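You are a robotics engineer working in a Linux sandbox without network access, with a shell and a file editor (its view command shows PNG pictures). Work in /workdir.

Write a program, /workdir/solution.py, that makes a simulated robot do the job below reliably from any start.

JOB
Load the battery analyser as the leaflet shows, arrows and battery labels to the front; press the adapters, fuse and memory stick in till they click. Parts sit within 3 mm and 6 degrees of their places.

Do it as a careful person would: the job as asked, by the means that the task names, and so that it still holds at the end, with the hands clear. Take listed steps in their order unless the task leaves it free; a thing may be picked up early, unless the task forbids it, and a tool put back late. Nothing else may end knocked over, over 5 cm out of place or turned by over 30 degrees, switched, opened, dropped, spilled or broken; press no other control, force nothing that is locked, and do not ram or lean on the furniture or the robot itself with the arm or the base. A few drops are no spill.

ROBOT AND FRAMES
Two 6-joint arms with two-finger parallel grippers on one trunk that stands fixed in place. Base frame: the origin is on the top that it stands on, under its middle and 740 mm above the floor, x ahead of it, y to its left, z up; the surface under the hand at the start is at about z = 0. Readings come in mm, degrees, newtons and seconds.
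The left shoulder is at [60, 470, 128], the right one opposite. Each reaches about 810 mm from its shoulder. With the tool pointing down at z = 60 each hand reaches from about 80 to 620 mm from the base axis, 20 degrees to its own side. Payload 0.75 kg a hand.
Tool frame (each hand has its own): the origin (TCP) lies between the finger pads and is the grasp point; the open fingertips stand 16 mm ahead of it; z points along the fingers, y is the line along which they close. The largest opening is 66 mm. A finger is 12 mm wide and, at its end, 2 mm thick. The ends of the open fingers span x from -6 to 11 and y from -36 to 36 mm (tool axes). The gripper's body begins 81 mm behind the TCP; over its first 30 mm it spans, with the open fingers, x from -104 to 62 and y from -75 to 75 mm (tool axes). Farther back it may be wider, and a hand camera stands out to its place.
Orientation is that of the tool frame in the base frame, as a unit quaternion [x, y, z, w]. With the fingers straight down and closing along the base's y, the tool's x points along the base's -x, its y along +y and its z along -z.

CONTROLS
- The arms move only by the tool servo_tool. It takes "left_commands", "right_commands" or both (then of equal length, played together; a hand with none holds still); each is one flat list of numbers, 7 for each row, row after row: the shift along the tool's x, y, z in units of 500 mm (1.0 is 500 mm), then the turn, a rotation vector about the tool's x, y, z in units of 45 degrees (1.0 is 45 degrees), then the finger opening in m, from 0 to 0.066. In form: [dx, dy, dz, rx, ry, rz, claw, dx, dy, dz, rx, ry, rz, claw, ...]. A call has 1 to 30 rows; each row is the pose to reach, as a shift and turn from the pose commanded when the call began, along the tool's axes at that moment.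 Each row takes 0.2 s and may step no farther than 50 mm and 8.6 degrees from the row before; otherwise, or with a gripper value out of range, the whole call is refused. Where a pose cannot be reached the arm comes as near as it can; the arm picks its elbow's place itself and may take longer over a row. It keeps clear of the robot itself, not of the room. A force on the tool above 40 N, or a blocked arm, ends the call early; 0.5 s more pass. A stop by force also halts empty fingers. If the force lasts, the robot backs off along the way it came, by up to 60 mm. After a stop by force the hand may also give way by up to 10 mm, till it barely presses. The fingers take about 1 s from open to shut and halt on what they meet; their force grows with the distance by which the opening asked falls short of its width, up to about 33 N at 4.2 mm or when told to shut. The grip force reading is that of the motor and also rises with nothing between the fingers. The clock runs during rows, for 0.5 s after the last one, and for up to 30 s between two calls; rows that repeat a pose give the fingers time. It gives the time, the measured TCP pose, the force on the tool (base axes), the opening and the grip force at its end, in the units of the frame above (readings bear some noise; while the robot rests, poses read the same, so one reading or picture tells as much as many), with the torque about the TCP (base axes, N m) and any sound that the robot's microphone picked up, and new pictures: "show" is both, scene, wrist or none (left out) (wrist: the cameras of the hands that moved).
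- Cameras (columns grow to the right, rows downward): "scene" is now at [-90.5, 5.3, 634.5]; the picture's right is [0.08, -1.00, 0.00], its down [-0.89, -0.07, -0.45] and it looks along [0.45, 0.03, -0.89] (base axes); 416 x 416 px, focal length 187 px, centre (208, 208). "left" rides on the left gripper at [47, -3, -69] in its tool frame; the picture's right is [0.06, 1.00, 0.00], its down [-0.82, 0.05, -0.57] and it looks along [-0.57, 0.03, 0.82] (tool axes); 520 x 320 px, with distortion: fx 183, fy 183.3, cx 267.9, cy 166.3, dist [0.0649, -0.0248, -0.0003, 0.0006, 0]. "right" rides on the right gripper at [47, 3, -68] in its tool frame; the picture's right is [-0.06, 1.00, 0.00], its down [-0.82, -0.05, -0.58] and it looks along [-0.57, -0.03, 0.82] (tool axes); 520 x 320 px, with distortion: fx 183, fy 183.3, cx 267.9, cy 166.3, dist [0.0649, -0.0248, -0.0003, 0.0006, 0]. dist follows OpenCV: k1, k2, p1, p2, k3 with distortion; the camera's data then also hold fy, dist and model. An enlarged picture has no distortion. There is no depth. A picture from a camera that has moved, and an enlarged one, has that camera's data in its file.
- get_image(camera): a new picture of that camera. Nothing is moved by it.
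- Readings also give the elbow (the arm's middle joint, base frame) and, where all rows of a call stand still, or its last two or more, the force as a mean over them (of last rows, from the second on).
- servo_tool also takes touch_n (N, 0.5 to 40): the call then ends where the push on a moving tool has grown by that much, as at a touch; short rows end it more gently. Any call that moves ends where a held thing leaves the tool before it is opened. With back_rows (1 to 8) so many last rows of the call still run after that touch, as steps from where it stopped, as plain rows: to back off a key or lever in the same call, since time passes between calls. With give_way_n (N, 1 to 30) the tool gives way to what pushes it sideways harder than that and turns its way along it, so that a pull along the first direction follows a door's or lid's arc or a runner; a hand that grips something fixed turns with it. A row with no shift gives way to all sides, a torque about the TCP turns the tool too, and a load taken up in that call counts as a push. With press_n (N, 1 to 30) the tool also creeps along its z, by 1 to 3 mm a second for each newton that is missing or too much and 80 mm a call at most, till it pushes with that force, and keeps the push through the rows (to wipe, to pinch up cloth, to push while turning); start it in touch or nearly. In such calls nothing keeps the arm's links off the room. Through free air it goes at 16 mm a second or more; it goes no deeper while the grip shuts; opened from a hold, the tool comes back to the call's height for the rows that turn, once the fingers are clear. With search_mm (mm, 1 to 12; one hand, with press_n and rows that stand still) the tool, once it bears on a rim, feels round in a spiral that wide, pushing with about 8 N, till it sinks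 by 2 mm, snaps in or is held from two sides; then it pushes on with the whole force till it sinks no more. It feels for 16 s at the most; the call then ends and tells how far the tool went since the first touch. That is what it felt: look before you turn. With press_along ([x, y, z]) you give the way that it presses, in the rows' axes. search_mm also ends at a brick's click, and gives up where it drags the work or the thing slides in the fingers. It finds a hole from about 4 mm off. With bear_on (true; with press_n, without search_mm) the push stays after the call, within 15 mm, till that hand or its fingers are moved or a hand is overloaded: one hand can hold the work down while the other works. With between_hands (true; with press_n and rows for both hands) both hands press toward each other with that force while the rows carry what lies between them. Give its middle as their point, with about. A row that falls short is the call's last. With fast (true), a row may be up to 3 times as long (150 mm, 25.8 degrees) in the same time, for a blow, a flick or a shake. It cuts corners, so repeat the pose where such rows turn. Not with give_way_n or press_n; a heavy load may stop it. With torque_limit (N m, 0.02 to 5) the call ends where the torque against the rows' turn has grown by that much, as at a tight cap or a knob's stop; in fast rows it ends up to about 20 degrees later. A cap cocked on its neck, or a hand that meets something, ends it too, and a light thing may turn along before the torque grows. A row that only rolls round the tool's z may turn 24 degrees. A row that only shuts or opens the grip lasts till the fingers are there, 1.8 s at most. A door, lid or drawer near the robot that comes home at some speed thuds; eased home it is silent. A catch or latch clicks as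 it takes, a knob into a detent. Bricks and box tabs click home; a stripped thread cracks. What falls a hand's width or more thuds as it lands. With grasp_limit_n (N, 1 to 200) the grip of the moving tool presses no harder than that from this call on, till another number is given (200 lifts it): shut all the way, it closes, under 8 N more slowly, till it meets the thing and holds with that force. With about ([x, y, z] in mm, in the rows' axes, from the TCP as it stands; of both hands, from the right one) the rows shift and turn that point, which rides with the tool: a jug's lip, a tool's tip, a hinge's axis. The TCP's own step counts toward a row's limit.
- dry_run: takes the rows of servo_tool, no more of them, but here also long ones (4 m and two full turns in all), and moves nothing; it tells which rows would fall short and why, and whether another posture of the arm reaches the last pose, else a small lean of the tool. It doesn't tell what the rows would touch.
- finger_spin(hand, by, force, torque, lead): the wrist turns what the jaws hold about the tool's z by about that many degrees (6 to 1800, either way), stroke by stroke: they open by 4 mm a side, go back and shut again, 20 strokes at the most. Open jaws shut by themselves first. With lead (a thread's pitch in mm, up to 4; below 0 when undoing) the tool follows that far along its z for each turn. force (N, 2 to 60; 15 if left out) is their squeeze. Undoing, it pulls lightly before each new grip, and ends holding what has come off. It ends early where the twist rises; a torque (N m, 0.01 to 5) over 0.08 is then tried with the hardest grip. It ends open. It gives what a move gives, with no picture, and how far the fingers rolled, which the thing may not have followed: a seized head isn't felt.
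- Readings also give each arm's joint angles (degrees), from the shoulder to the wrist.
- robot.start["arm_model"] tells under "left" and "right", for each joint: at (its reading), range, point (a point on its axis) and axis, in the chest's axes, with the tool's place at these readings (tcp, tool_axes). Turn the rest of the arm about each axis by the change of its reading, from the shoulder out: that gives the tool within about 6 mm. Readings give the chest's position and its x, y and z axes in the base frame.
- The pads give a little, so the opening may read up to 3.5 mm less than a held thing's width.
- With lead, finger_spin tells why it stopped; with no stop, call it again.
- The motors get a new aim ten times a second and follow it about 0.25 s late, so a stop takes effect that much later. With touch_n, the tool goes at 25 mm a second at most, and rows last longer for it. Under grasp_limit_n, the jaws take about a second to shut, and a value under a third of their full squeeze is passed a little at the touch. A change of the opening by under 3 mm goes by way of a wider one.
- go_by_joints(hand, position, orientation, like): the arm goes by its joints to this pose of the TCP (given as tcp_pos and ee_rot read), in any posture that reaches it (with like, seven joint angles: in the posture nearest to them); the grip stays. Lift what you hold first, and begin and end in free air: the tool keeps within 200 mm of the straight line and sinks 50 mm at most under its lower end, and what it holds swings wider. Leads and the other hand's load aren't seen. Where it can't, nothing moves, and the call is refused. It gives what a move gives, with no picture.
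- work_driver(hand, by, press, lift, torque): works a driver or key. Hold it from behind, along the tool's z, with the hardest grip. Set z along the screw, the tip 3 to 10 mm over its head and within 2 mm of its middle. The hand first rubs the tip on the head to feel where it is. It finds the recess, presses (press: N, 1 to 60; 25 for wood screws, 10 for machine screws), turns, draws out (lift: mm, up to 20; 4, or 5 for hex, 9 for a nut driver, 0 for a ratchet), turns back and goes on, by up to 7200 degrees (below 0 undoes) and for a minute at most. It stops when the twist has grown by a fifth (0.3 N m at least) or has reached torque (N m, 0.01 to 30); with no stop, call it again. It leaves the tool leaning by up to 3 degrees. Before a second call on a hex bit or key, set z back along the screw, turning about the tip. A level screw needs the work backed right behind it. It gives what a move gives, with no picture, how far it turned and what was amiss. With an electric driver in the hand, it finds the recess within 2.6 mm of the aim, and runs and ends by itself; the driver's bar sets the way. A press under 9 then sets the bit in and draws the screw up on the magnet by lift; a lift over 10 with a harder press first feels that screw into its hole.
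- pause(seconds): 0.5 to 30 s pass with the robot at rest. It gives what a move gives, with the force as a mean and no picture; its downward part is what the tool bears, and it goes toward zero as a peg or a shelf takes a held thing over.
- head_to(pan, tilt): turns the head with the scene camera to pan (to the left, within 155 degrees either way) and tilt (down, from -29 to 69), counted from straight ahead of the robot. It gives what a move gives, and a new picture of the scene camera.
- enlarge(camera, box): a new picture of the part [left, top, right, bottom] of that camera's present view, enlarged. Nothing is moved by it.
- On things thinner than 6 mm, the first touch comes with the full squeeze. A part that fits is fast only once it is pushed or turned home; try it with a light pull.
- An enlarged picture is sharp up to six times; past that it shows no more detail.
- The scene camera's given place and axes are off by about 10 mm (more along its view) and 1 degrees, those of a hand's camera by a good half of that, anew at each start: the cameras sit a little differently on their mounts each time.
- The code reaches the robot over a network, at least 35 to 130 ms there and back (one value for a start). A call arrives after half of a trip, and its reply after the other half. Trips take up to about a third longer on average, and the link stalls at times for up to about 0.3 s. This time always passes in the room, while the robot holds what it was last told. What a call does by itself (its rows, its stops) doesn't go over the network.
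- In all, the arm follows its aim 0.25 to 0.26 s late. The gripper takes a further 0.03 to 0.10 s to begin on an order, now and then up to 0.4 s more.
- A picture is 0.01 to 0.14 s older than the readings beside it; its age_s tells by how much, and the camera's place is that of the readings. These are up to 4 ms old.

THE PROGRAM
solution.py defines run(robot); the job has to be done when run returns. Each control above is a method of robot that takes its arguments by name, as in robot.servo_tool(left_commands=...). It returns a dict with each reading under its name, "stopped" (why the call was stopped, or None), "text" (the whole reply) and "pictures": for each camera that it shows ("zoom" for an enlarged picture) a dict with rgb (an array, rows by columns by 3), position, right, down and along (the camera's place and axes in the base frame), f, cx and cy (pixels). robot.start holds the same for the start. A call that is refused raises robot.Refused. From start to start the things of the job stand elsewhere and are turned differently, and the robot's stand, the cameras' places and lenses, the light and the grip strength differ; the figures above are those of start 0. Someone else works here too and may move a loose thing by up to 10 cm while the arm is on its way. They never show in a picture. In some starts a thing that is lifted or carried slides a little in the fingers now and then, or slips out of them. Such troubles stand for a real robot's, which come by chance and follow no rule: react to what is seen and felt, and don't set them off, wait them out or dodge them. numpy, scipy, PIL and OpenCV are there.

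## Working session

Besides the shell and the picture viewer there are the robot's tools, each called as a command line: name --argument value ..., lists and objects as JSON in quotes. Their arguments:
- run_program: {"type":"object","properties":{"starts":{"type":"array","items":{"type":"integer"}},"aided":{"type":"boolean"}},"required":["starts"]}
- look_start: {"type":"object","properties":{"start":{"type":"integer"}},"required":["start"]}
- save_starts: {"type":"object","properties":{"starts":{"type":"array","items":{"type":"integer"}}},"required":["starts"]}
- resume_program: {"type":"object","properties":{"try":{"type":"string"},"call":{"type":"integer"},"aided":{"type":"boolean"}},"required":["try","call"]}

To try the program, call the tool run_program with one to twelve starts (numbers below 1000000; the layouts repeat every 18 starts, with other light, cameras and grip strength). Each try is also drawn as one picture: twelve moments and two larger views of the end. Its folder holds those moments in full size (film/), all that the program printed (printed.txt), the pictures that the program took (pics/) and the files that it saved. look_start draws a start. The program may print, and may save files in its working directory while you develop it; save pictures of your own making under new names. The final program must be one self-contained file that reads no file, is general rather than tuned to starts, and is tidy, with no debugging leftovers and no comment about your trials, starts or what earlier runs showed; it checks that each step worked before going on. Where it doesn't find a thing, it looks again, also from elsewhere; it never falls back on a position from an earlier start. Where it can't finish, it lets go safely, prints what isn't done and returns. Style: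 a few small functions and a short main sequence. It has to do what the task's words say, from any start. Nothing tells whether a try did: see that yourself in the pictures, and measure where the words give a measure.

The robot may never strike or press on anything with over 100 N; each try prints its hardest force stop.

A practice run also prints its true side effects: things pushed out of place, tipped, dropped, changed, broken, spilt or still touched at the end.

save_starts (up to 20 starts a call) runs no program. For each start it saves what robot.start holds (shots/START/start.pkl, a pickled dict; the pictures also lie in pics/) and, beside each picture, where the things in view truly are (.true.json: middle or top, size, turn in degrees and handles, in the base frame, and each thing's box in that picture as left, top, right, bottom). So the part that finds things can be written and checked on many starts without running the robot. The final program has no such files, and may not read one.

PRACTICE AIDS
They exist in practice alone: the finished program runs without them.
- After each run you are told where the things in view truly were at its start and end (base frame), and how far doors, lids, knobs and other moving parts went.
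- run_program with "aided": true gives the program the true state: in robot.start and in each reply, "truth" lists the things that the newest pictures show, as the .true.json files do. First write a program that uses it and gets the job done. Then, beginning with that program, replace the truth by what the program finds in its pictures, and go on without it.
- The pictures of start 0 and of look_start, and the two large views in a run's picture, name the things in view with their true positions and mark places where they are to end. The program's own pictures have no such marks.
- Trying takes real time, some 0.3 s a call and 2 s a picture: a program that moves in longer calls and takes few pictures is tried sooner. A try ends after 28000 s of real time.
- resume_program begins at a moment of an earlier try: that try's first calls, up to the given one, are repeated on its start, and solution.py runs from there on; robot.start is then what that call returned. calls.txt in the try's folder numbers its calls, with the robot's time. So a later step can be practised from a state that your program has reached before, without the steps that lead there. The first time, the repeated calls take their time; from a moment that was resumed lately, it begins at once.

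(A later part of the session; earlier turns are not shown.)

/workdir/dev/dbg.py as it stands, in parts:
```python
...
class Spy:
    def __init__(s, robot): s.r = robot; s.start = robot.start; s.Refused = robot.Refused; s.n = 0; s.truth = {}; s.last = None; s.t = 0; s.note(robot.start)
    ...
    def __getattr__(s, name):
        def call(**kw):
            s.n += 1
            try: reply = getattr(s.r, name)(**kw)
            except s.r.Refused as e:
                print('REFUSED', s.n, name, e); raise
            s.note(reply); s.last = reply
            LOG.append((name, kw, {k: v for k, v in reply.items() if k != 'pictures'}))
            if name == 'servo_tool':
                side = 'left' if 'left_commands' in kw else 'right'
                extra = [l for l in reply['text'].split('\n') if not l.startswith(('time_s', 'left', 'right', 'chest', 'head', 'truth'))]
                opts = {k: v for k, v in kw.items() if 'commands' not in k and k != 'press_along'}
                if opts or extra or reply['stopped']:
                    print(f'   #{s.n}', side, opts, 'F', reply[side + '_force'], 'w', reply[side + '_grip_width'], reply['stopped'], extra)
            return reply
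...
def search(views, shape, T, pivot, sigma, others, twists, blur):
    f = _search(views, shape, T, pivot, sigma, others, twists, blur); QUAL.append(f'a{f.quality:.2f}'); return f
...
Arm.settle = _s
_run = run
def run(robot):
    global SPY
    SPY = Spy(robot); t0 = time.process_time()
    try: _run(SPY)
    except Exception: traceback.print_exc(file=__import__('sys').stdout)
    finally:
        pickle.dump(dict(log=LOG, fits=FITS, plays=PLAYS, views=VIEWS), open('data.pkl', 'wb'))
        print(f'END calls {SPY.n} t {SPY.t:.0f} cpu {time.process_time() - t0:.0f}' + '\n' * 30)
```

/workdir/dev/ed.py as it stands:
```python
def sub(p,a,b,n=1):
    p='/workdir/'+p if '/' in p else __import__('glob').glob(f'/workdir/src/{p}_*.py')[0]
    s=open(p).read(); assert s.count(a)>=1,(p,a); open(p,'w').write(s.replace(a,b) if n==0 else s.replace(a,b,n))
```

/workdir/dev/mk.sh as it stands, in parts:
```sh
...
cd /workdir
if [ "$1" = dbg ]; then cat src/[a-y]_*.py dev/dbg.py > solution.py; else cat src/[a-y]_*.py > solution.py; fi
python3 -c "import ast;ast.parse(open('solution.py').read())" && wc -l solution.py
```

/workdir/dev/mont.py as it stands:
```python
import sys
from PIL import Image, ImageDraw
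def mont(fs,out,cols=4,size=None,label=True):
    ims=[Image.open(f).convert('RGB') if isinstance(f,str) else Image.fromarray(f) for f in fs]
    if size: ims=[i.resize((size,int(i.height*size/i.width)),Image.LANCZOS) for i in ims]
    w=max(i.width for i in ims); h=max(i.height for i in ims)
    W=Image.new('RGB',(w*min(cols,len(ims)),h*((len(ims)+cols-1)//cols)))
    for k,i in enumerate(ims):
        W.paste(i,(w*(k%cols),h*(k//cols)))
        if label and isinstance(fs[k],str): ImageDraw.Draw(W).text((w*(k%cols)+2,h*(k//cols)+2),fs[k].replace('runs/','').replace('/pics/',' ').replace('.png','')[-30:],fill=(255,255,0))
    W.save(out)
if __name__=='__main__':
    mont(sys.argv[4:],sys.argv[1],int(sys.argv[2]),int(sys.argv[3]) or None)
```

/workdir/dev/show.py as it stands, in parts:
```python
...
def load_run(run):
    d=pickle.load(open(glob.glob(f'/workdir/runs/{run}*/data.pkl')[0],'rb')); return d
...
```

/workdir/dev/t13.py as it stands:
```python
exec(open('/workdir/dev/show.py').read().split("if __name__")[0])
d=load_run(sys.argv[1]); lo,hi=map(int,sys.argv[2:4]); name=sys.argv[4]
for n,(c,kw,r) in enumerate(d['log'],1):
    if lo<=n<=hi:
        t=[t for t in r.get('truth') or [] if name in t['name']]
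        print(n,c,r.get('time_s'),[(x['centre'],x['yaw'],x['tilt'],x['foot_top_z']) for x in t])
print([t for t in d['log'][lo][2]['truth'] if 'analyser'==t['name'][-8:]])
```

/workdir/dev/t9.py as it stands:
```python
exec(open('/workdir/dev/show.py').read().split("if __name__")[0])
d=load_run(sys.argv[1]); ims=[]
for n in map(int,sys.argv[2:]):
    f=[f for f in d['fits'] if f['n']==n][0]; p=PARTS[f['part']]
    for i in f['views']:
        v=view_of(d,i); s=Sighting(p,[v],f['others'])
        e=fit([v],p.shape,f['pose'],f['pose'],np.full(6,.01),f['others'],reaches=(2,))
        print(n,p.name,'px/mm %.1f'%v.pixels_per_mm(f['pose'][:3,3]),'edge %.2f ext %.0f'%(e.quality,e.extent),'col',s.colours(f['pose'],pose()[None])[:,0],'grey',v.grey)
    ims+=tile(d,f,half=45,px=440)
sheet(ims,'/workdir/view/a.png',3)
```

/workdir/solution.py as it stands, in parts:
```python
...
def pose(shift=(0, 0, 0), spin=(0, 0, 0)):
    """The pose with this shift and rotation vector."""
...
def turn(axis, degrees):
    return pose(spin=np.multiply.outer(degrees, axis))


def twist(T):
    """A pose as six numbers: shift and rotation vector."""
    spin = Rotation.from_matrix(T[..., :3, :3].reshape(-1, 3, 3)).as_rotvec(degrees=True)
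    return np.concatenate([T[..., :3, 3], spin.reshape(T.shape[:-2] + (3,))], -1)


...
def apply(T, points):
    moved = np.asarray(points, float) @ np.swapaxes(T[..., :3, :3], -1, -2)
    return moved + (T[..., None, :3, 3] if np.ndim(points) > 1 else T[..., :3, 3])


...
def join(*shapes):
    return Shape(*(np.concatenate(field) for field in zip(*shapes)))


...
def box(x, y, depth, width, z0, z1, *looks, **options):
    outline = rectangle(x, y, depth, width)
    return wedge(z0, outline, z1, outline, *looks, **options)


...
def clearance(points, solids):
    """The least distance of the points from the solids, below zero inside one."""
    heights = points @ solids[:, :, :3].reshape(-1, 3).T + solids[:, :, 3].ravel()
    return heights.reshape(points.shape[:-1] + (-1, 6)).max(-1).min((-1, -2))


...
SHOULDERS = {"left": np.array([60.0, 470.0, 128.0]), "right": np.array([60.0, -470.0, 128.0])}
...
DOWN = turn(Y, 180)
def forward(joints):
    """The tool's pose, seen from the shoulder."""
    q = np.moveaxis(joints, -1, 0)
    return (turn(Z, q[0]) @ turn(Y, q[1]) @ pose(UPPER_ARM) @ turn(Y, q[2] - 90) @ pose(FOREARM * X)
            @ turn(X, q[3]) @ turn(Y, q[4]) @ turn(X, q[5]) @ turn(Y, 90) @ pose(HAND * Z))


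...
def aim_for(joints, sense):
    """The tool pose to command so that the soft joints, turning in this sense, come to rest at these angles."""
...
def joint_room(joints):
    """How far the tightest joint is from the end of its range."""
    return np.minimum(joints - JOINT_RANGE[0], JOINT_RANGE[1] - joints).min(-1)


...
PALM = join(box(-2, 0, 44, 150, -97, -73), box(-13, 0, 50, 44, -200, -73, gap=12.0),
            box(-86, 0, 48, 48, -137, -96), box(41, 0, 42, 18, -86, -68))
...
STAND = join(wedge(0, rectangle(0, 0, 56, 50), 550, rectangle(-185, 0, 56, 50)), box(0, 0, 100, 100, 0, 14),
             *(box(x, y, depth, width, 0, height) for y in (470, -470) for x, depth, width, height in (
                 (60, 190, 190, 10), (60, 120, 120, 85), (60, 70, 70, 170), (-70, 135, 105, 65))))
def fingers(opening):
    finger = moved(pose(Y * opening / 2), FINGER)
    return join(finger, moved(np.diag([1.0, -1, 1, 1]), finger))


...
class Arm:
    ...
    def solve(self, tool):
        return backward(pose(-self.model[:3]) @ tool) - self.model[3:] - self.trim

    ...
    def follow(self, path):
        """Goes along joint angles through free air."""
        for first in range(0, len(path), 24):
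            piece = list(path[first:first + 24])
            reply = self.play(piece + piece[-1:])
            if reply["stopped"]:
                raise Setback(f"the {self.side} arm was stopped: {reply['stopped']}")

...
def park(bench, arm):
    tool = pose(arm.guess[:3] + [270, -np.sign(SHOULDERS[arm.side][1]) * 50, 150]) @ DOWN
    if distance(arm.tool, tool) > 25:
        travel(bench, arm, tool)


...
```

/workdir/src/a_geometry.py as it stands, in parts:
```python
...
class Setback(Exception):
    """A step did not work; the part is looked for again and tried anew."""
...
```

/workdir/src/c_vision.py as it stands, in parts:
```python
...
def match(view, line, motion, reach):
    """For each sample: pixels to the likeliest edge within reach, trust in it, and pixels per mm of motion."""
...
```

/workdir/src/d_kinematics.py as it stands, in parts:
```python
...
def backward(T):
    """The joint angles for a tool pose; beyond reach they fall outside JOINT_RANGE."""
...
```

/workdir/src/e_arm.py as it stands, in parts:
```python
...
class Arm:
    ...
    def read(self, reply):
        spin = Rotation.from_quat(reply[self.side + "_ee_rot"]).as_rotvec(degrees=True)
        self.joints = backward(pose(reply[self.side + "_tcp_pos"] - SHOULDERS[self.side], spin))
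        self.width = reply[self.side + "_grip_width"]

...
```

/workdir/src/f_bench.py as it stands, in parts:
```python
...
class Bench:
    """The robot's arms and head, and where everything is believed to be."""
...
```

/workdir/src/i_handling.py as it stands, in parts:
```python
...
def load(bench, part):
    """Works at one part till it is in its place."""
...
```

```bash
cd /workdir && python3 - <<'EOF'
exec(open('dev/ed.py').read())
sub('dev/dbg.py',"""print(f'END calls {SPY.n} t {SPY.t:.0f} cpu {time.process_time() - t0:.0f}' + '\\n' * 30)""","""print('-' * 2000 + f'\\nEND calls {SPY.n} t {SPY.t:.0f} cpu {time.process_time() - t0:.0f} setbacks {SETBACKS} not done {[p.name for p in BENCH.parts if not p.done]}')""")
sub('dev/dbg.py',"_run = run\n","""_binit = Bench.__init__
def _b(self, robot):
    global BENCH; BENCH = self; _binit(self, robot)
Bench.__init__ = _b
SETBACKS = []
def _sb(self, text): SETBACKS.append(f'#{SPY.n} {text}'); Exception.__init__(self, text)
Setback.__init__ = _sb
_run = run
""")
sub('dev/dbg.py',"'head', 'truth'))]","'head', 'truth', 'stops so far', 'stopped'))]")
sub('dev/dbg.py',"reply['stopped'], extra)","(reply['stopped'] or '')[28:100], extra)")
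EOF
cat > dev/p.sh <<'EOF'
#!/bin/bash
# p.sh RUN FROM TO : the printed lines between two call numbers
awk -v a=$2 -v b=$3 '{ if (match($0,/#[0-9]+/)) n=substr($0,RSTART+1,RLENGTH-1)+0; if (n>=a && n<=b) print }' /workdir/runs/$1/printed.txt | grep -v "^      [a-z]* \(battery\|adapter\|fuse\|stick\) \[" | sed 's/  */ /g; s/\[ /[/g' | cut -c1-${4:-150}
EOF
chmod +x dev/p.sh; for s in 13 5 8; do echo $s; grep -n "^[a-z]* [a-z]*: " runs/015_start$s/printed.txt; done; dev/p.sh 015_start2 39 110 200; dev/p.sh 015_start0 108 175; python3 dev/t13.py 015_start0 116 128 yellow
```

```text
13
95:black battery: no grasp leads to its place
144:blade fuse: no grasp leads to its place
148:blade fuse: no grasp leads to its place
5
19:blue adapter: it is not where it was seen
130:black battery: the right arm was stopped: stopped in row 4 (right hand): the held thing left the tool; the commanded pose is now the measured one
8
83:white battery: a move was refused: row 1 steps farther than a row can; nothing moved
87:white battery: a move was refused: row 1 steps farther than a row can; nothing moved
91:white battery: a move was refused: row 1 steps farther than a row can; nothing moved
95:white battery: a move was refused: row 1 steps farther than a row can; nothing moved
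103:white battery: a move was refused: row 1 steps farther than a row can; nothing moved
107:white battery: a move was refused: row 1 steps farther than a row can; nothing moved
113:white battery: a move was refused: row 1 steps farther than a row can; nothing moved
127:black battery: it is not where it was seen
#39 t=52 survey 0.64/52 0.75/72 0.69/44 0.77/60 0.14/23 0.73/19 0.79/95 0.79/95 0.93/95 0.93/95 0.80/76 0.80/76 0.73/103 0.73/103 0.67/34 0.67/34
#39 t=52 PLAN blue adapter left w 40.0 z [-0.05, 0.08, -1.0] -> [-22. 112.5 60. 0. 0. 0. ] z [0.0, -0.09, -1.0] q [-45. 14. 100. -4. 65. -132.]
 #42 look_at a0.00 0.74/170 [-169.3 406. 15.8 -0. -2. -133.6] true [-171. 407. 14. -134.] tilt 0
 #52 look_at a0.00 0.74/170 [-169.5 405.9 15.7 -0.1 -1.5 -133.7] true [-171. 407. 14. -134.] tilt 0
blue adapter: the fingers did not close on it
#75 t=100 survey 0.93/95 0.79/76 0.74/103 0.64/52 0.76/73 0.69/44 0.78/60 0.66/34 0.73/19
 blue adapter None
#80 t=119 PLAN blue adapter left w 58.0 z [0.0, 0.0, -1.0] -> [-167.9 34. 20. 110.4 29.6 -110.4] z [-0.0, -0.0, -1.0] q [-72. 20. 101. 0. 60. 79.]
 #84 look_at a0.00 0.31/99 0.79/105 0.79/105 [-168.8 406.6 16.5 -165.2 -70.6 -0.3] true [-171. 407. 14. -134.] tilt 0
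#84 t=130 PLAN blue adapter left w 40.0 z [-0.41, 0.4, -0.82] -> [-192.1 20. 29. 52.4 90.7 90.7] z [0.71, 0.41, -0.57] q [-91. 38. 87. 44. 92. -135.]
 #88 look_at a0.00 0.84/96 [-169.3 407. 16.3 -165.2 -70.4 0.3] true [-171. 407. 14. -134.] tilt 0
 #92 look_at a0.00 0.88/90 [-169.3 407.2 16. 165.1 70.4 0.2] true [-171. 407. 14. -134.] tilt 0
#97 t=160 PLAN blue adapter left w 40.8 z [-0.4, 0.39, -0.83] -> [-97. 404.9 29. 29.6 110.4 110.4] z [0.41, 0.71, -0.57] q [-47. 3. 152. 60. 67. -152.]
 #104 in_hand a0.00 0.65/86 0.61/167 [-88.5 415.8 45.4 98.2 -25.3 -21.1] true [-91. 417. 45. 151.] tilt 101 w 39.8
#104 t=172 PLAN blue adapter left w 40.8 z [0.41, 0.71, -0.57] -> [-22. 112.5 60. 0. 0. 0. ] z [0.01, -0.71, -0.7] q [-28. 8. 124. -65. 45. -68.]
 #108 left {'press_n': 1} F [-4.5, 8.8, 3.3] w 38.7 None []
 part at [-22.5 37.8 73.9 -0.9 -0.4 0.1] true [-22. 37. 74. 0.] tilt 0
 #112 look_at a0.84 0.76/175 [-22.5 38. 73. -0.3 -0.9 -0.1] true [-22. 37. 74. 0.] tilt 0
#112 t=181 PLAN yellow adapter left w 40.0 z [0.1, -0.12, -0.99] -> [-22. -37.5 60. 0. 0. 0. ] z [-0.0, -0.17, -0.98] q [-64. 40. 56. -3. 77. 26.]
 #115 look_at a0.31 0.94/184 [-121.1 357.5 24.4 5.8 -12.9 -52.2] true [-124. 356. 21. -52.] tilt 14
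#115 t=186 PLAN yellow adapter left w 40.0 z [0.1, -0.11, -0.99] -> [-22. -37.5 60. 0. 0. 0. ] z [-0.0, -0.17, -0.98] q [-64. 39. 58. -2. 76. 26.]
 #118 look_at a0.35 0.95/184 [-120.9 357.6 24.3 5.8 -12.9 -52.2] true [-124. 356. 21. -52.] tilt 14
 #127 look_at a0.00 0.91/188 [-121. 357.7 24.3 5.7 -13. -52.2] true [-124. 356. 21. -52.] tilt 14
yellow adapter: the fingers did not close on it
#150 t=222 survey 0.89/82 0.90/93 0.87/84 0.67/47 0.78/65 0.69/40 0.81/54 0.66/27 0.70/17
 yellow adapter None
#155 t=244 PLAN yellow adapter left w 40.0 z [-0.05, -0.16, -0.99] -> [-22. -37.5 60. 0. 0. 0. ] z [0.0, -0.17, -0.98] q [-63. 38. 61. -2. 74. -153.]
 #158 look_at a0.00 0.73/171 [-124.4 357. 21.4 2.1 -4.1 -51.6] true [-124. 356. 21. -52.] tilt 14
#158 t=249 PLAN yellow adapter left w 40.0 z [-0.06, -0.11, -0.99] -> [-22. -37.5 60. 0. 0. 0. ] z [-0.0, -0.17, -0.98] q [-64. 39. 58. -2. 76. 26.]
 #162 look_at a0.00 0.98/187 [-121.5 357.3 23.9 5.7 -12.7 -52.2] true [-124. 356. 21. -52.] tilt 14
#162 t=260 PLAN yellow adapter left w 40.0 z [0.02, -0.17, -0.99] -> [-22. -37.5 60. 0. 0. 0. ] z [-0.0, -0.26, -0.97] q [-63. 35. 65. -5. 68. 28.]
 #165 look_at a0.54 0.97/186 [-121.7 358.3 23.8 6.1 -12.6 -52.2] true [-124. 356. 21. -52.] tilt 14
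 #172 look_at a0.00 0.92/191 [-121.7 358.4 23.5 6.1 -12.4 -52.2] true [-124. 356. 21. -52.] tilt 14
yellow adapter: the fingers did not close on it
116 servo_tool 188.2 [([193.0, 357.0, 21.0], -142.0, 14, [0.0, 43.0])]
117 get_image None [([193.0, 357.0, 21.0], -142.0, 14, [0.0, 43.0])]
118 enlarge None [([193.0, 357.0, 21.0], -142.0, 14, [0.0, 43.0])]
119 servo_tool 190.1 [([193.0, 357.0, 21.0], -142.0, 14, [0.0, 43.0])]
120 servo_tool 191.5 [([193.0, 357.0, 21.0], -142.0, 14, [0.0, 43.0])]
121 servo_tool 192.8 [([193.0, 357.0, 21.0], -142.0, 14, [0.0, 43.0])]
122 servo_tool 194.2 [([193.0, 357.0, 21.0], -142.0, 14, [0.0, 43.0])]
123 servo_tool 195.8 [([193.0, 357.0, 21.0], -142.0, 14, [0.0, 43.0])]
124 servo_tool 197.3 [([193.0, 357.0, 21.0], -142.0, 14, [0.0, 43.0])]
125 servo_tool 198.7 [([193.0, 357.0, 21.0], -142.0, 14, [0.0, 43.0])]
126 get_image None [([193.0, 357.0, 21.0], -142.0, 14, [0.0, 43.0])]
127 enlarge None [([193.0, 357.0, 21.0], -142.0, 14, [0.0, 43.0])]
128 servo_tool 200.0 [([193.0, 357.0, 21.0], -142.0, 14, [0.0, 43.0])]
[{'name': 'battery analyser', 'centre': [317.0, 1.0, 40.0], 'size': [330.0, 150.0, 63.0], 'yaw': -90.0, 'tilt': 0, 'foot_top_z': [8.0, 71.0]}]
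```

```bash
cd /workdir && cat > dev/t13.py <<'EOF'
exec(open('/workdir/dev/show.py').read().split("if __name__")[0])
d=load_run(sys.argv[1]); lo,hi=map(int,sys.argv[2:4]); name=sys.argv[4]; side=sys.argv[5] if len(sys.argv)>5 else 'left'
for n,(c,kw,r) in enumerate(d['log'],1):
    if lo<=n<=hi and c=='servo_tool':
        t=[t for t in r.get('truth') or [] if name in t['name']]
        print(n,r.get('time_s'),'w',r[side+'_grip_width'],'ff',r[side+'_finger_force'],'F',r[side+'_force'],'tcp',r[side+'_tcp_pos'],[(x['centre'],x['yaw'],x['tilt']) for x in t])
EOF
python3 dev/t13.py 015_start0 128 136 yellow; python3 dev/t13.py 015_start2 43 60 blue; python3 dev/t12.py 015_start0 116 131;  python3 dev/t12.py 015_start2 43 60
```

```text
128 200.0 w 54.0 ff 0.0 F [3.2, -2.5, 3.6] tcp [192.4, 363.2, 62.5] [([193.0, 357.0, 21.0], -142.0, 14)]
129 201.2 w 54.0 ff 0.1 F [-0.6, -1.7, 5.6] tcp [195.5, 362.5, 62.7] [([193.0, 357.0, 21.0], -142.0, 14)]
130 202.5 w 54.0 ff 0.1 F [0.3, -0.6, 6.1] tcp [195.1, 362.1, 60.3] [([193.0, 357.0, 21.0], -142.0, 14)]
131 203.9 w 54.0 ff 0.0 F [1.2, -0.5, 5.2] tcp [194.7, 362.4, 60.5] [([193.0, 357.0, 21.0], -142.0, 14)]
132 205.2 w 54.0 ff 0.0 F [1.2, -1.6, 4.4] tcp [194.3, 362.1, 60.5] [([193.0, 357.0, 21.0], -142.0, 14)]
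133 206.6 w 54.0 ff 0.1 F [0.2, -1.1, 4.9] tcp [194.9, 362.8, 61.2] [([193.0, 357.0, 21.0], -142.0, 14)]
134 208.0 w 54.0 ff 0.0 F [0.2, 0.6, 4.3] tcp [194.8, 362.9, 61.0] [([193.0, 357.0, 21.0], -142.0, 14)]
135 208.7 w 54.0 ff 0.1 F [0.6, 0.6, 4.3] tcp [194.7, 363.0, 60.9] [([193.0, 357.0, 21.0], -142.0, 14)]
136 209.5 w 54.0 ff 0.1 F [-0.3, 1.7, 3.8] tcp [194.6, 363.0, 60.8] [([193.0, 357.0, 21.0], -142.0, 14)]
43 78.5 w 54.0 ff 0.0 F [0.6, -0.9, 5.1] tcp [203.3, 450.8, 77.3] [([196.0, 458.0, 14.0], 136.0, 0)]
44 79.3 w 54.0 ff 0.0 F [0.7, -0.3, 4.6] tcp [203.5, 450.9, 76.6] [([196.0, 458.0, 14.0], 136.0, 0)]
45 80.0 w 54.0 ff 0.2 F [0.7, -0.7, 5.2] tcp [203.4, 450.9, 76.5] [([196.0, 458.0, 14.0], 136.0, 0)]
46 80.8 w 54.0 ff 0.1 F [-0.2, -0.8, 4.8] tcp [203.3, 450.9, 76.4] [([196.0, 458.0, 14.0], 136.0, 0)]
47 81.6 w 54.0 ff 0.1 F [0.5, -0.8, 4.3] tcp [203.2, 451.0, 76.3] [([196.0, 458.0, 14.0], 136.0, 0)]
48 82.3 w 54.0 ff 0.1 F [0.8, -0.9, 3.8] tcp [203.1, 451.0, 76.2] [([196.0, 458.0, 14.0], 136.0, 0)]
49 83.1 w 54.0 ff 0.0 F [-0.7, 0.2, 3.8] tcp [203.0, 451.0, 76.1] [([196.0, 458.0, 14.0], 136.0, 0)]
50 83.9 w 54.0 ff 0.0 F [0.0, -0.7, 4.3] tcp [203.0, 451.1, 75.8] [([196.0, 458.0, 14.0], 136.0, 0)]
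53 85.0 w 54.0 ff 0.1 F [0.3, -0.8, 3.3] tcp [202.9, 451.2, 75.7] [([196.0, 458.0, 14.0], 136.0, 0)]
54 85.8 w 54.0 ff 0.2 F [0.9, 0.7, 3.6] tcp [202.8, 451.2, 75.6] [([196.0, 458.0, 14.0], 136.0, 0)]
55 86.6 w 54.0 ff 0.2 F [-0.6, -0.9, 2.7] tcp [202.8, 451.2, 75.5] [([196.0, 458.0, 14.0], 136.0, 0)]
56 87.3 w 54.0 ff 0.1 F [-0.4, -0.2, 2.8] tcp [202.7, 451.2, 75.5] [([196.0, 458.0, 14.0], 136.0, 0)]
57 88.1 w 54.0 ff 0.1 F [-0.2, -0.7, 2.9] tcp [202.7, 451.2, 75.4] [([196.0, 458.0, 14.0], 136.0, 0)]
58 88.8 w 54.0 ff 0.1 F [-1.1, -1.0, 2.8] tcp [202.6, 451.2, 75.3] [([196.0, 458.0, 14.0], 136.0, 0)]
59 89.6 w 54.0 ff 0.1 F [-0.4, 0.4, 2.0] tcp [202.6, 451.2, 75.3] [([196.0, 458.0, 14.0], 136.0, 0)]
60 90.4 w 54.0 ff 0.1 F [-0.2, -1.2, 3.0] tcp [202.5, 451.3, 75.4] [([196.0, 458.0, 14.0], 136.0, 0)]
116 l 2 sense0 [ 1 -1  1 -1 -1  1] move [-0.78 -0.08 -0.06  1.3  -0.09 -1.38] err [ 0.07 -0.09  0.08  0.2  -0.    0.08] mm [ 0.2  0.9 -0.2] []
119 l 5 sense0 [-1 -1 -1  1 -1 -1] move [-0.29  4.12  2.66 -0.3  -6.78 -0.  ] err [-0.33 -0.96 -0.93  0.04  2.23 -0.65] mm [-1.3 -0.   6.5] []
120 l 5 sense0 [-1  1  1 -1 -1 -1] move [ 0.33  0.96  0.93 -0.04 -2.23  0.65] err [ 0.35 -0.83 -0.35 -0.06  0.28  0.66] mm [ 2.2 -0.7  4.1] []
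121 l 5 sense0 [-1  1  1 -1 -1 -1] move [-0.23  0.71  0.23  0.03 -0.16 -0.54] err [ 0.27 -1.   -0.22  0.61  0.38  0.08] mm [2.5 1.2 3.9] []
122 l 5 sense0 [-1  1  1 -1 -1 -1] move [-0.27  1.    0.22 -0.46 -0.38 -0.1 ] err [ 0.36 -0.39 -0.31  0.09  0.05  0.29] mm [ 2.5 -0.3  2.7] []
123 l 5 sense0 [-1  1  1 -1 -1 -1] move [-0.36  0.39  0.31 -0.11 -0.08 -0.27] err [-0.05 -0.41 -0.33  0.04  0.44  0.4 ] mm [ 0.7 -0.6  2.7] []
124 l 5 sense0 [-1  1  1 -1 -1 -1] move [-0.04  0.41  0.33 -0.07 -0.41 -0.4 ] err [ 0.15 -0.48 -0.19  0.13  0.18  0.13] mm [ 1.4 -0.1  2.3] []
125 l 5 sense0 [-1  1  1 -1 -1 -1] move [-0.1   0.48  0.19 -0.1  -0.18 -0.13] err [ 0.28 -0.44 -0.27  0.01  0.11  0.22] mm [ 1.9 -0.4  2.6] []
128 l 3 sense0 [-1  1  1 -1 -1 -1] move [-0.37  1.43  1.01 -0.18 -1.81 -0.28] err [ 0.23 -1.22 -0.99  0.24  1.84 -0.01] mm [1.8 0.3 7.7] []
129 l 5 sense0 [-1  1  1 -1 -1 -1] move [-0.23  1.22  0.99 -0.24 -1.84  0.01] err [ 0.14 -1.59 -0.69  0.88  0.61  0.37] mm [ 4.9 -0.4  7.9] []
130 l 5 sense0 [-1  1  1 -1 -1 -1] move [-0.07  1.47  0.57 -0.76 -0.49 -0.25] err [ 0.39 -0.77 -0.48  0.2   0.1   0.52] mm [ 3.8 -0.9  4.6] []
131 l 5 sense0 [-1  1  1 -1 -1 -1] move [-0.34  0.77  0.48 -0.2  -0.11 -0.52] err [ 0.27 -0.37 -0.82  0.26  0.72  0.05] mm [ 3.3 -0.7  4.8] []
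43 l 6 sense0 [-1 -1  1  1 -1  1] move [ 4.41  2.76  4.53 -2.14 -7.46  6.62] err [-3.83 -2.41 -3.73  1.63  6.35 -5.54] mm [ 3.5 -4.6 23.8] []
44 l 6 sense0 [ 1  1  1 -1 -1  1] move [ 3.83  2.41  3.73 -1.63 -6.35  5.54] err [-3.78 -2.28 -3.66  1.64  6.14 -5.5 ] mm [ 3.7 -4.5 23.1] []
45 l 5 sense0 [ 1  1  1 -1 -1  1] move [ 3.78  2.28  3.66 -1.64 -6.14  5.5 ] err [-3.79 -2.29 -3.64  1.64  6.12 -5.51] mm [ 3.6 -4.5 23. ] []
46 l 5 sense0 [ 1  1  1  1 -1  1] move [ 3.67  2.17  3.52 -1.52 -6.    5.39] err [-3.67 -2.18 -3.49  1.52  5.99 -5.4 ] mm [ 3.  -4.5 22.1] []
47 l 5 sense0 [ 1  1  1  1 -1  1] move [ 3.67  2.18  3.49 -1.52 -5.99  5.4 ] err [-3.65 -2.2  -3.46  1.52  5.97 -5.38] mm [ 2.9 -4.4 22. ] []
48 l 5 sense0 [ 1  1  1  1 -1  1] move [ 3.65  2.2   3.46 -1.52 -5.97  5.38] err [-3.65 -2.21 -3.43  1.52  5.95 -5.38] mm [ 2.8 -4.4 21.9] []
49 l 5 sense0 [ 1  1  1  1 -1  1] move [ 3.65  2.21  3.43 -1.52 -5.95  5.38] err [-3.54 -2.11 -3.47  1.43  6.01 -5.24] mm [ 2.7 -4.4 21.8] []
50 l 5 sense0 [ 1  1  1  1 -1  1] move [ 3.54  2.11  3.47 -1.43 -6.01  5.24] err [-3.51 -2.07 -3.42  1.43  5.93 -5.21] mm [ 2.7 -4.3 21.5] []
53 l 6 sense0 [ 1  1  1  1 -1  1] move [ 3.19  3.21  4.1  -1.21 -7.38  4.7 ] err [-3.16 -3.23 -4.07  1.21  7.37 -4.67] mm [ 3.4 -4.1 27.3] []
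54 l 6 sense0 [ 1  1  1 -1 -1  1] move [ 3.16  3.23  4.07 -1.21 -7.37  4.67] err [-3.17 -3.24 -4.04  1.21  7.35 -4.68] mm [ 3.3 -4.1 27.2] []
55 l 5 sense0 [ 1  1  1 -1 -1  1] move [ 3.17  3.24  4.04 -1.21 -7.35  4.68] err [-3.17 -3.23 -4.03  1.21  7.32 -4.68] mm [ 3.3 -4.1 27.1] []
56 l 5 sense0 [ 1  1  1  1 -1  1] move [ 3.05  3.11  3.91 -1.09 -7.2   4.56] err [-3.06 -3.13 -3.89  1.09  7.21 -4.57] mm [ 2.6 -4.1 26.3] []
57 l 5 sense0 [ 1  1  1  1 -1  1] move [ 3.06  3.13  3.89 -1.09 -7.21  4.57] err [-3.06 -3.12 -3.88  1.09  7.19 -4.57] mm [ 2.6 -4.1 26.2] []
58 l 5 sense0 [ 1  1  1  1 -1  1] move [ 3.06  3.12  3.88 -1.09 -7.19  4.57] err [-3.06 -3.13 -3.85  1.09  7.17 -4.68] mm [ 2.5 -4.1 26.1] []
59 l 5 sense0 [ 1  1  1  1 -1  1] move [ 3.06  3.13  3.85 -1.09 -7.17  4.68] err [-3.06 -3.13 -3.85  1.09  7.17 -4.68] mm [ 2.5 -4.1 26.1] []
60 l 5 sense0 [ 1  1  1  1 -1  1] move [ 3.06  3.13  3.85 -1.09 -7.17  4.68] err [-3.03 -3.17 -3.85  1.09  7.21 -4.65] mm [ 2.4 -4.  26.2] []
```

```bash
cd /workdir && cat > dev/t15.py <<'EOF'
exec(open('/workdir/dev/show.py').read().split("if __name__")[0])
for run,ns in (('015_start2',(42,50,60)),('015_start0',(125,136))):
    d=load_run(run)
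    for n,side,j0,s0,path,o,j1,st in d['plays']:
        if n in ns:
            T=pose(SHOULDERS[side])@forward(j1); sk=join(fingers(54),PALM).skin[:,:3]; P=apply(T,sk)
            print(run,n,j1.round(),T[:3,3].round(),'x',T[:3,0],[round(clearance(P,STAND.solids[i:i+1])) for i in range(2,6)]); print(d['log'][n-1][2]['text'][-200:].replace('\n',' | ') if n==ns[-1] else '')
EOF
python3 dev/t15.py | cut -c1-300
cat > dev/run_exp3.py <<'EOF'


def run(robot):
    import pickle
    bench = Bench(robot); out = []
    arm = bench.arms[0]; dice = np.random.default_rng(1)
    park(bench, bench.arms[1]); park(bench, arm)
    for bearing in (-20, -60, -100):
        for roll in (0, 45, 90, 135, 180, 225, 270, 315):
            here = pose(SHOULDERS['left'] * [1, 1, 0]) @ turn(Z, bearing) @ pose((260, 0, 160)) @ turn(Z, roll) @ DOWN
            if joint_room(arm.solve(here)) < 0: continue
            bench.furniture = box(3000, 0, 600, 800, 0, 150).solids
            arm.follow(np.linspace(arm.joints, arm.solve(here), 40)[1:])
            begun = aim_for(arm.joints, arm.sense)
            for z in (30, 60):
                targets = np.array([turn(Z, bearing) @ pose((r, 0, z - 128)) @ turn(Z, roll) @ DOWN for r in np.arange(260, 90, -6)])
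                rows = np.c_[twist(inv(begun) @ targets) / [500, 500, 500, 45, 45, 45], np.full(len(targets), 0.054)]
                try: text = robot.dry_run(left_commands=rows.ravel().tolist())['text']
                except robot.Refused as e: text = 'refused ' + str(e)
                out.append((bearing, roll, z, targets, text))
    pickle.dump(out, open('dry.pkl', 'wb'))
    print(out[0][-1]); print(out[5][-1])
EOF
cat src/[a-y]_*.py dev/run_exp3.py > solution.py
```

```text
015_start2 50 [-12. -31. 149.   4.  67.  30.] [203. 451.  76.] x [-0.72  0.69  0.1 ] [50, 33, 47, 144]

015_start2 60 [-12. -31. 149.   4.  67.  30.] [203. 451.  75.] x [-0.72  0.69  0.1 ] [49, 32, 46, 144]
476.6, 432.1] | left joints allow a turn about the tool's z of: [0.0, -90.0] | chest position: [0.1, 0.1, 127.9] | chest axes: [[1.0, 0.0, 0.0], [0.0, 1.0, 0.0], [0.0, 0.0, 1.0]] | head pan, tilt: [0.0, 55.0]
015_start0 125 [-39. -34. 154.   1.  52. 104.] [193. 363.  63.] x [0.8  0.59 0.04] [34, 17, 24, 89]

015_start0 136 [-39. -33. 154.   1.  51. 104.] [195. 363.  61.] x [0.81 0.59 0.05] [31, 17, 25, 88]
70.4, 436.0] | left joints allow a turn about the tool's z of: [0.0, -20.0] | chest position: [0.0, -0.0, 128.1] | chest axes: [[1.0, 0.0, 0.0], [0.0, 1.0, 0.0], [0.0, 0.0, 1.0]] | head pan, tilt: [0.0, 55.0]
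```

run_program --starts '[10]' --aided true

```text
start 10: the program ran to its end; ended at 205 s after 86 calls; force stops 0; side effects: none; picture: runs/016_start10/film.png
truly, at the start (base frame, mm): white battery middle [317.0, -234.0, 36.0], turned -90.0 degrees; black battery middle [242.0, -319.0, 41.0], turned -90.0 degrees; green battery middle [317.0, -319.0, 35.0], turned -90.0 degrees; orange battery middle [242.0, -234.0, 39.0], turned -90.0 degrees; blue adapter middle [355.0, 245.0, 22.0], turned 165.0 degrees; red adapter middle [432.0, 324.0, 22.0], turned -29.0 degrees; yellow adapter middle [345.0, 369.0, 22.0], turned -121.0 degrees; grey adapter middle [167.0, 241.0, 18.0], turned 151.0 degrees; memory stick middle [392.0, -234.0, 34.0], turned -90.0 degrees; blade fuse middle [284.0, -392.0, 14.0], turned 144.0 degrees; battery analyser middle [317.0, 1.0, 40.0], turned -90.0 degrees; analyser board middle [317.0, 1.0, 12.0], turned -90.0 degrees; analyser leaflet middle [576.0, -23.0, 133.0], turned -92.0 degrees
truly, at the end (base frame, mm): white battery middle [317.0, -234.0, 36.0], turned -90.0 degrees; black battery middle [242.0, -319.0, 41.0], turned -90.0 degrees; green battery middle [317.0, -319.0, 35.0], turned -90.0 degrees; orange battery middle [242.0, -234.0, 39.0], turned -90.0 degrees; blue adapter middle [355.0, 245.0, 22.0], turned 165.0 degrees; red adapter middle [432.0, 324.0, 22.0], turned -29.0 degrees; yellow adapter middle [345.0, 369.0, 22.0], turned -121.0 degrees; grey adapter middle [167.0, 241.0, 18.0], turned 151.0 degrees; memory stick middle [392.0, -234.0, 34.0], turned -90.0 degrees; blade fuse middle [284.0, -392.0, 14.0], turned 144.0 degrees; battery analyser middle [317.0, 1.0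, 40.0], turned -90.0 degrees; analyser board middle [317.0, 1.0, 12.0], turned -90.0 degrees
left hand would fall short: row 22, 23, 24, 25, 26, 27, 28, 29 (row 22: the arm would meet the robot's body; short by 4.0 mm and 0.0 degrees; no clear posture reaches the last pose from here)
left hand would fall short: row 17, 18, 19, 20, 21, 22, 23, 24, 25, 26, 27, 28, 29 (row 17: the arm would meet the robot's body; short by 3.0 mm and 0.0 degrees; no clear posture reaches the last pose from here)
```

```bash
cd /workdir && cat > dev/t16.py <<'EOF'
exec(open('/workdir/dev/lib.py').read())
import re
sk=join(fingers(54),PALM).skin[:,:3]; nf=len(fingers(54).skin)
for b,roll,z,T,text in pickle.load(open('runs/016_start10/dry.pkl','rb')):
    m=re.search(r'\(row (\d+): ([^;]*); short by ([\d.]+)',text)
    if not m: print(b,roll,z,text[:80]); continue
    k=int(m[1])-1; r=260-6*k+float(m[3])
    Tk=pose(SHOULDERS['left'])@turn(Z,b)@pose((r,0,z-128))@turn(Z,roll)@DOWN
    P=apply(Tk,sk); rad=norm(P[:,:2]-[60,470],axis=1)
    print(b,roll,z,'r',r,m[2][-12:],[round(clearance(P,STAND.solids[i:i+1])) for i in range(2,5)],'min radius',[int(rad[P[:,2]<h].min()) for h in (85,130,170,400)], backward(pose(-SHOULDERS['left'])@Tk)[1:3].round())
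EOF
python3 dev/t16.py
```

```text
-20 0 30 r 138.0 robot's body [13, 13, 33] min radius [116, 76, 76, 76] [-29. 158.]
-20 0 60 r 127.0 robot's body [34, 20, 23] min radius [113, 65, 65, 65] [-38. 156.]
-20 45 30 r 167.0 robot's body [32, 37, 62] min radius [111, 107, 107, 107] [-22. 154.]
-20 45 60 r 153.0 robot's body [34, 37, 49] min radius [110, 97, 94, 94] [-31. 152.]
-20 90 30 r 174.0 robot's body [28, 26, 51] min radius [119, 99, 99, 99] [-21. 152.]
-20 90 60 r 167.0 robot's body [34, 36, 45] min radius [121, 112, 92, 92] [-27. 150.]
-20 135 30 r 175.0 robot's body [30, 26, 51] min radius [116, 100, 100, 100] [-20. 152.]
-20 135 60 r 163.0 robot's body [34, 31, 40] min radius [122, 104, 91, 91] [-28. 151.]
-20 225 30 r 167.0 robot's body [35, 41, 37] min radius [108, 94, 94, 94] [-22. 154.]
-20 225 60 r 153.0 robot's body [36, 33, 30] min radius [112, 94, 84, 84] [-31. 152.]
-20 270 30 r 175.0 robot's body [29, 26, 51] min radius [120, 100, 100, 100] [-20. 152.]
-20 270 60 r 168.0 robot's body [36, 36, 44] min radius [122, 113, 93, 93] [-27. 150.]
-20 315 30 r 176.0 robot's body [29, 29, 54] min radius [120, 115, 115, 115] [-20. 152.]
-20 315 60 r 162.0 robot's body [34, 31, 41] min radius [119, 106, 102, 102] [-29. 151.]
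-60 0 30 r 138.0 robot's body [4, 13, 26] min radius [116, 76, 76, 76] [-29. 158.]
-60 0 60 r 127.0 robot's body [34, 19, 17] min radius [113, 65, 65, 65] [-38. 156.]
-60 45 30 r 173.0 robot's body [18, 25, 50] min radius [117, 112, 112, 112] [-21. 153.]
-60 45 60 r 159.0 robot's body [34, 20, 41] min radius [116, 103, 99, 99] [-29. 151.]
-60 90 30 r 173.0 robot's body [21, 18, 38] min radius [118, 98, 98, 98] [-21. 153.]
-60 90 60 r 166.0 robot's body [34, 21, 32] min radius [120, 111, 91, 91] [-28. 150.]
-60 135 30 r 160.0 robot's body [26, 35, 38] min radius [101, 89, 89, 89] [-24. 155.]
-60 135 60 r 146.0 robot's body [34, 23, 31] min radius [105, 87, 79, 79] [-33. 153.]
-60 225 30 r 175.0 robot's body [20, 22, 47] min radius [116, 100, 100, 100] [-20. 152.]
-60 225 60 r 162.0 robot's body [34, 20, 40] min radius [121, 103, 90, 90] [-29. 151.]
-60 270 30 r 171.0 robot's body [17, 18, 38] min radius [116, 96, 96, 96] [-21. 153.]
-60 270 60 r 163.0 robot's body [34, 21, 31] min radius [117, 108, 88, 88] [-28. 151.]
-60 315 30 r 161.0 robot's body [23, 26, 51] min radius [105, 101, 101, 101] [-24. 155.]
-60 315 60 r 146.0 robot's body [34, 27, 43] min radius [103, 91, 87, 87] [-33. 153.]
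-100 0 30 r 132.0 robot's body [18, 13, 32] min radius [110, 70, 70, 70] [-31. 159.]
-100 0 60 r 123.0 robot's body [34, 26, 24] min radius [110, 61, 61, 61] [-39. 157.]
-100 45 30 r 169.0 robot's body [35, 47, 72] min radius [113, 108, 108, 108] [-22. 153.]
-100 45 60 r 156.0 robot's body [35, 41, 59] min radius [113, 100, 96, 96] [-30. 152.]
-100 90 30 r 172.0 robot's body [32, 32, 57] min radius [117, 97, 97, 97] [-21. 153.]
-100 90 60 r 165.0 robot's body [38, 44, 50] min radius [119, 110, 90, 90] [-28. 150.]
-100 135 30 r 174.0 robot's body [36, 36, 54] min radius [115, 99, 99, 99] [-21. 152.]
-100 135 60 r 164.0 robot's body [40, 39, 44] min radius [123, 105, 92, 92] [-28. 151.]
-100 225 30 r 165.0 robot's body [35, 40, 33] min radius [106, 92, 92, 92] [-23. 154.]
-100 225 60 r 154.0 robot's body [38, 36, 27] min radius [113, 95, 84, 84] [-31. 152.]
-100 270 30 r 175.0 robot's body [35, 34, 59] min radius [120, 100, 100, 100] [-20. 152.]
-100 270 60 r 169.0 robot's body [41, 47, 53] min radius [123, 114, 94, 94] [-27. 150.]
-100 315 30 r 173.0 robot's body [33, 37, 62] min radius [117, 112, 112, 112] [-21. 153.]
-100 315 60 r 160.0 robot's body [34, 38, 50] min radius [117, 104, 100, 100] [-29. 151.]
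```

```bash
cd /workdir && sed -n 78,86p runs/015_start8/printed.txt | cut -c1-200; sed -n 122,130p runs/015_start8/printed.txt | sed 's/  */ /g' | cut -c1-150; echo; sed -n '88,100p;138,150p' runs/015_start13/printed.txt | sed 's/  */ /g' | cut -c1-170;  echo; sed -n '17,20p;126,150p' runs/015_start5/printed.txt | sed 's/  */ /g' | cut -c1-150; python3 dev/t9.py 015_start17 373 382 392 427
```

```text
 #201 look_at a0.87 0.96/46 [   0.1 -234.4   35.1    0.9    0.2    0. ] true [   0. -234.   36.    0.] tilt 0
 #205 look_at a0.85 0.89/34 [  -0.3 -234.7   34.8    0.7    0.4    0. ] true [   0. -234.   36.    0.] tilt 0
#209 t=333 PLAN white battery right w 5.7 z [-0.01, 0.66, -0.75] -> [-22.  112.5  72.    0.    0.    0. ] z [-0.0, 0.64, -0.77] q [ 66.  43.  52.  19.  47. 146.]
 #216 in_hand a0.70 0.72/133 [-20.2 109.7 132.6   0.5  -0.4   1. ] true [-21. 111. 134.   0.] tilt 1 w 4.7
REFUSED 221 servo_tool row 1 steps farther than a row can; nothing moved
white battery: a move was refused: row 1 steps farther than a row can; nothing moved
#222 t=352 PLAN white battery right w 5.7 z [0.01, 0.64, -0.77] -> [-22.  112.5  72.    0.    0.    0. ] z [0.01, 0.64, -0.77] q [ 66.  44.  51.  18.  48. 147.]
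 #229 in_hand a0.83 0.70/132 [-23.  112.2 132.2  -0.4   0.7   0.1] true [-23. 113. 133.  -1.] tilt 1 w 4.7
REFUSED 235 servo_tool row 1 steps farther than a row can; nothing moved
 #338 look_at a0.80 0.79/34 [-22.7 111. 99.8 0.6 -0. -0.4] true [-22. 112. 100. -1.] tilt 0
#338 t=472 PLAN black battery right w 6.0 z [-0.0, 0.42, -0.91] -> [-22. 37.5 72. 0. 0. 0. ] z [-0.0, 0.42, -0.91] q [ 64. 39. 50. 8. 70. 152.]
 #341 look_at a0.94 0.68/68 0.61/71 0.63/71 [ -68.5 -317.6 41.5 -1. -2.4 0.2] true [ -75. -320. 41. 0.] tilt 0
#341 t=478 PLAN black battery right w 6.0 z [0.04, 0.33, -0.94] -> [-22. 37.5 72. 0. 0. 0. ] z [-0.0, 0.34, -0.94] q [ 65. 39. 50. 7. 71. 152.]
 #344 look_at a0.92 0.40/50 0.32/29 0.28/38 [ -68.5 -317.6 41.5 -1. -2.4 0.2] true [ -75. -320. 41. 0.] tilt 0
black battery: it is not where it was seen
#359 t=492 survey 0.69/66 0.90/95 0.81/95 0.85/91 0.56/61 0.78/76 0.71/47 0.74/63 0.69/15 0.71/20
 black battery [ -75. -320. 41. 0. 0. 0.] true [ -75. -320. 41. 0.] tilt 0
 green battery [ 0. -320. 34.5 0. 0. 0. ] true [ 0. -320. 35. 0.] tilt 0

 #220 right {'press_n': 1} F [6.4, 6.7, 8.8] w 4.3 None []
 part at [-20.1 113. 98.6 2.6 0.2 0.2] true [-21. 113. 100. -1.] tilt 1
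 #224 look_at a0.80 0.82/41 [-22. 111.3 99.4 -0.4 0.1 0.2] true [-22. 113. 100. -1.] tilt 0
#224 t=354 PLAN black battery right w 6.0 z [-0.0, 0.5, -0.87] -> [-22. 37.5 72. 0. 0. 0. ] z [-0.0, 0.5, -0.87] q [ 57. 40. 52. 16. 65. 145.]
 #227 look_at a0.92 0.51/36 0.54/64 0.55/64 [ -67.7 -324.1 57.5 -0. 178.6 0.2] true [ -75. -320. 41. 0.] tilt 0
#227 t=360 PLAN black battery right w 50.0 z [-0.75, 0.0, -0.66] -> [-151.4 -169.5 3. -110.4 29.6 110.4] z [-0.56, 0.32, -0.77] q [ 54. 23. 111. 47. 62. -124.]
 #230 look_at a0.76 0.33/201 0.55/68 0.55/68 [-106.1 -321.6 10.7 -69.5 -68.6 -66.8] true [ -75. -320. 41. 0.] tilt 0
black battery: no grasp leads to its place
#241 t=397 survey 0.70/50 0.90/71 0.91/72 0.88/69 0.70/47 0.79/59 0.70/36 0.81/49 0.68/16 0.80/16
 black battery [ -75. -320. 41. 0. 0. 0.] true [ -75. -320. 41. 0.] tilt 0
 green battery [ 0. -320. 34.5 0. 0. 0. ] true [ 0. -320. 35. 0.] tilt 0
 orange battery [ -75. -235. 38.5 0. 0. 0. ] true [ -75. -235. 39. 0.] tilt 0
 blade fuse [ 123.7 -67.4 13.9 -1.7 -0.2 -140.3] true [117. -67. 22. 36.] tilt 0
 part at [ -23.4 -113.5 103.8 1. -1.3 -0.1] true [ -21. -112. 103. -1.] tilt 1
 #347 right {'press_n': 1} F [-7.2, -9.0, 0.8] w 4.3 None []
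 part at [ -23.5 -113.3 103.9 1. -1.3 -0.1] true [ -21. -112. 103. -1.] tilt 1
 #351 look_at a0.87 0.88/43 [ -23.7 -113.7 102.1 0.3 -1.5 -1.1] true [ -22. -113. 103. -1.] tilt 0
#351 t=550 PLAN blade fuse left w 9.0 z [0.2, -0.27, -0.94] -> [ 48. -85. 60. 0. 0. 180.] z [-0.0, -0.34, -0.94] q [-51. 48. 43. -12. 74. 41.]
 #355 look_at a0.78 0.59/54 0.58/58 0.63/57 [ 117.7 -69.7 15.8 -1. 1.4 -145.4] true [117. -67. 22. 36.] tilt 0
blade fuse: no grasp leads to its place
#366 t=585 survey 0.69/50 0.79/48 0.88/56 0.79/47 0.70/47 0.79/66 0.75/41 0.75/58 0.15/19 0.80/16
 blade fuse None
 memory stick [ 75. -235. 34. 0. 0. 0.] true [ 75. -235. 34. 0.] tilt 0
blade fuse: no grasp leads to its place
#380 t=604 survey 0.70/50 0.79/48 0.89/55 0.79/47 0.70/47 0.79/66 0.75/41 0.75/58 0.15/19 0.80/16
 blade fuse None

#43 t=54 PLAN blue adapter left w 40.0 z [-0.0, -0.12, -0.99] -> [-22. 112.5 60. 0. 0. 0. ] z [-0.0, -0.0, -1.0] q [-57. 17. 94. -2. 67. 28.]
 #47 look_at a0.00 0.03/185 0.16/86 0.19/87 [ 62.4 391.9 15.2 -3.5 -8.3 -137.2] true [ 141. 447. 14. -157.] tilt 0
blue adapter: it is not where it was seen
#63 t=99 survey 0.88/127 1.00/92 0.94/87 0.66/53 0.82/73 0.71/45 0.84/61 0.75/21 0.70/20 0.91/85 0.91/85
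#303 t=442 PLAN black battery right w 6.0 z [0.09, -0.14, -0.99] -> [-22. 37.5 72. 0. 0. 0. ] z [-0.0, 0.17, -0.98] q [ 64. 36. 55. 3. 79. 151.]
 #307 look_at a0.89 0.84/50 [ -72. -321.1 54.7 -11. -6.8 179.3] true [ -75. -320. 41. 0.] tilt 0
 #311 look_at a0.91 0.64/50 [ -73.5 -320.5 54.9 12.1 6.4 -178.6] true [ -75. -320. 41. 0.] tilt 0
 #315 right {} F [0.2, -0.1, 5.9] w 0.0 stopped in row 4 (right hand): the held thing left the tool; the commanded pose is now the measured one ['stop
black battery: the right arm was stopped: stopped in row 4 (right hand): the held thing left the tool; the commanded pose is now the measured one
#331 t=474 survey 0.72/65 0.96/104 0.90/84 0.92/94 0.70/62 0.82/73 0.71/45 0.83/61 0.74/21 0.73/20
 black battery [ -75. -320. 41. 0. 0. 0.] true [ -75. -320. 41. 1.] tilt 0
 green battery [ 0. -320. 34.5 0. 0. 0. ] true [ 0. -320. 35. 0.] tilt 0
 orange battery [ -75. -235. 38.5 0. 0. 0. ] true [ -75. -235. 39. 0.] tilt 0
 blade fuse [ -35. -445.3 14. 2.5 -1.7 -144.7] true [ -35. -445. 14. -146.] tilt 0
 memory stick [ 75. -235. 34. 0. 0. 0.] true [ 75. -235. 34. 0.] tilt 0
#331 t=474 PLAN black battery right w 6.0 z [-0.0, 0.17, -0.98] -> [-22. 37.5 72. 0. 0. 0. ] z [-0.0, 0.17, -0.98] q [ 64. 36. 55. 3. 79. 151.]
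 #334 look_at a0.95 0.63/50 0.45/68 0.47/68 [ -74.6 -321. 41.3 -1.2 0.1 -0.3] true [ -75. -320. 41. 1.] tilt 0
 #338 look_at a0.93 0.64/40 [ -74.5 -319.7 41. -1.5 -0. -0.1] true [ -75. -320. 41. 1.] tilt 0
#342 t=494 PLAN black battery right w 5.5 z [0.0, 0.15, -0.99] -> [-22. 37.5 72. 0. 0. 0. ] z [-0.0, 0.17, -0.98] q [ 64. 36. 55. 3. 79. 151.]
 #349 in_hand a0.96 0.70/172 [-22.4 36.1 138.4 1.7 -0.2 0. ] true [-21. 37. 138. 0.] tilt 2 w 4.5
 settle x7 [-0.3 0.5 -1.4]
 #360 in_hand a0.95 0.68/164 [-22.3 38.2 123.5 -0.4 0.3 0.1] true [-21. 39. 123. 0.] tilt 1 w 4.5
 #361 right {'press_n': 5} F [5.1, 9.1, 8.7] w 4.5 None []
 part at [-22. 37.3 120. 0.5 -0.3 0.1] true [-21. 39. 119. 0.] tilt 1
 #362 right {'press_n': 9, 'search_mm': 3} F [1.6, 2.1, 3.2] w 4.5 stopped in row 10 (right hand): it sank and bears again, or is held from two sides;
 part at [-21.7 38.6 106. 1.8 -0.9 0.1] true [-22. 39. 105. 0.] tilt 1
 #363 right {'press_n': 1} F [4.0, 6.7, 7.4] w 4.5 None []
 part at [-21.7 38.6 105.9 1.9 -0.8 -0. ] true [-22. 39. 105. 0.] tilt 1
 #368 look_at a0.92 0.90/50 [-22.1 40.1 104.8 -1. -0. -0.3] true [-22. 39. 106. 0.] tilt 1
373 black battery px/mm 2.6 edge 0.84 ext 86 col [0.25 0.03] grey [133.2  134.73 130.21]
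373 black battery px/mm 1.6 edge 0.70 ext 21 col [0.67 0.08] grey [128.8  138.36 139.07]
382 black battery px/mm 2.6 edge 0.85 ext 84 col [0.24 0.04] grey [120.83 122.1  117.86]
382 black battery px/mm 1.6 edge 0.33 ext 18 col [0.08 0.  ] grey [128.88 138.72 139.43]
392 black battery px/mm 2.5 edge 0.75 ext 61 col [0.24 0.05] grey [132.03 133.42 128.21]
392 black battery px/mm 1.6 edge 0.67 ext 17 col [0.31 0.07] grey [128.8  138.46 139.33]
427 black battery px/mm 2.6 edge 0.82 ext 89 col [0.24 0.03] grey [122.72 124.08 119.84]
427 black battery px/mm 1.6 edge 0.10 ext 31 col [0.13 0.01] grey [128.93 138.39 139.36]
```

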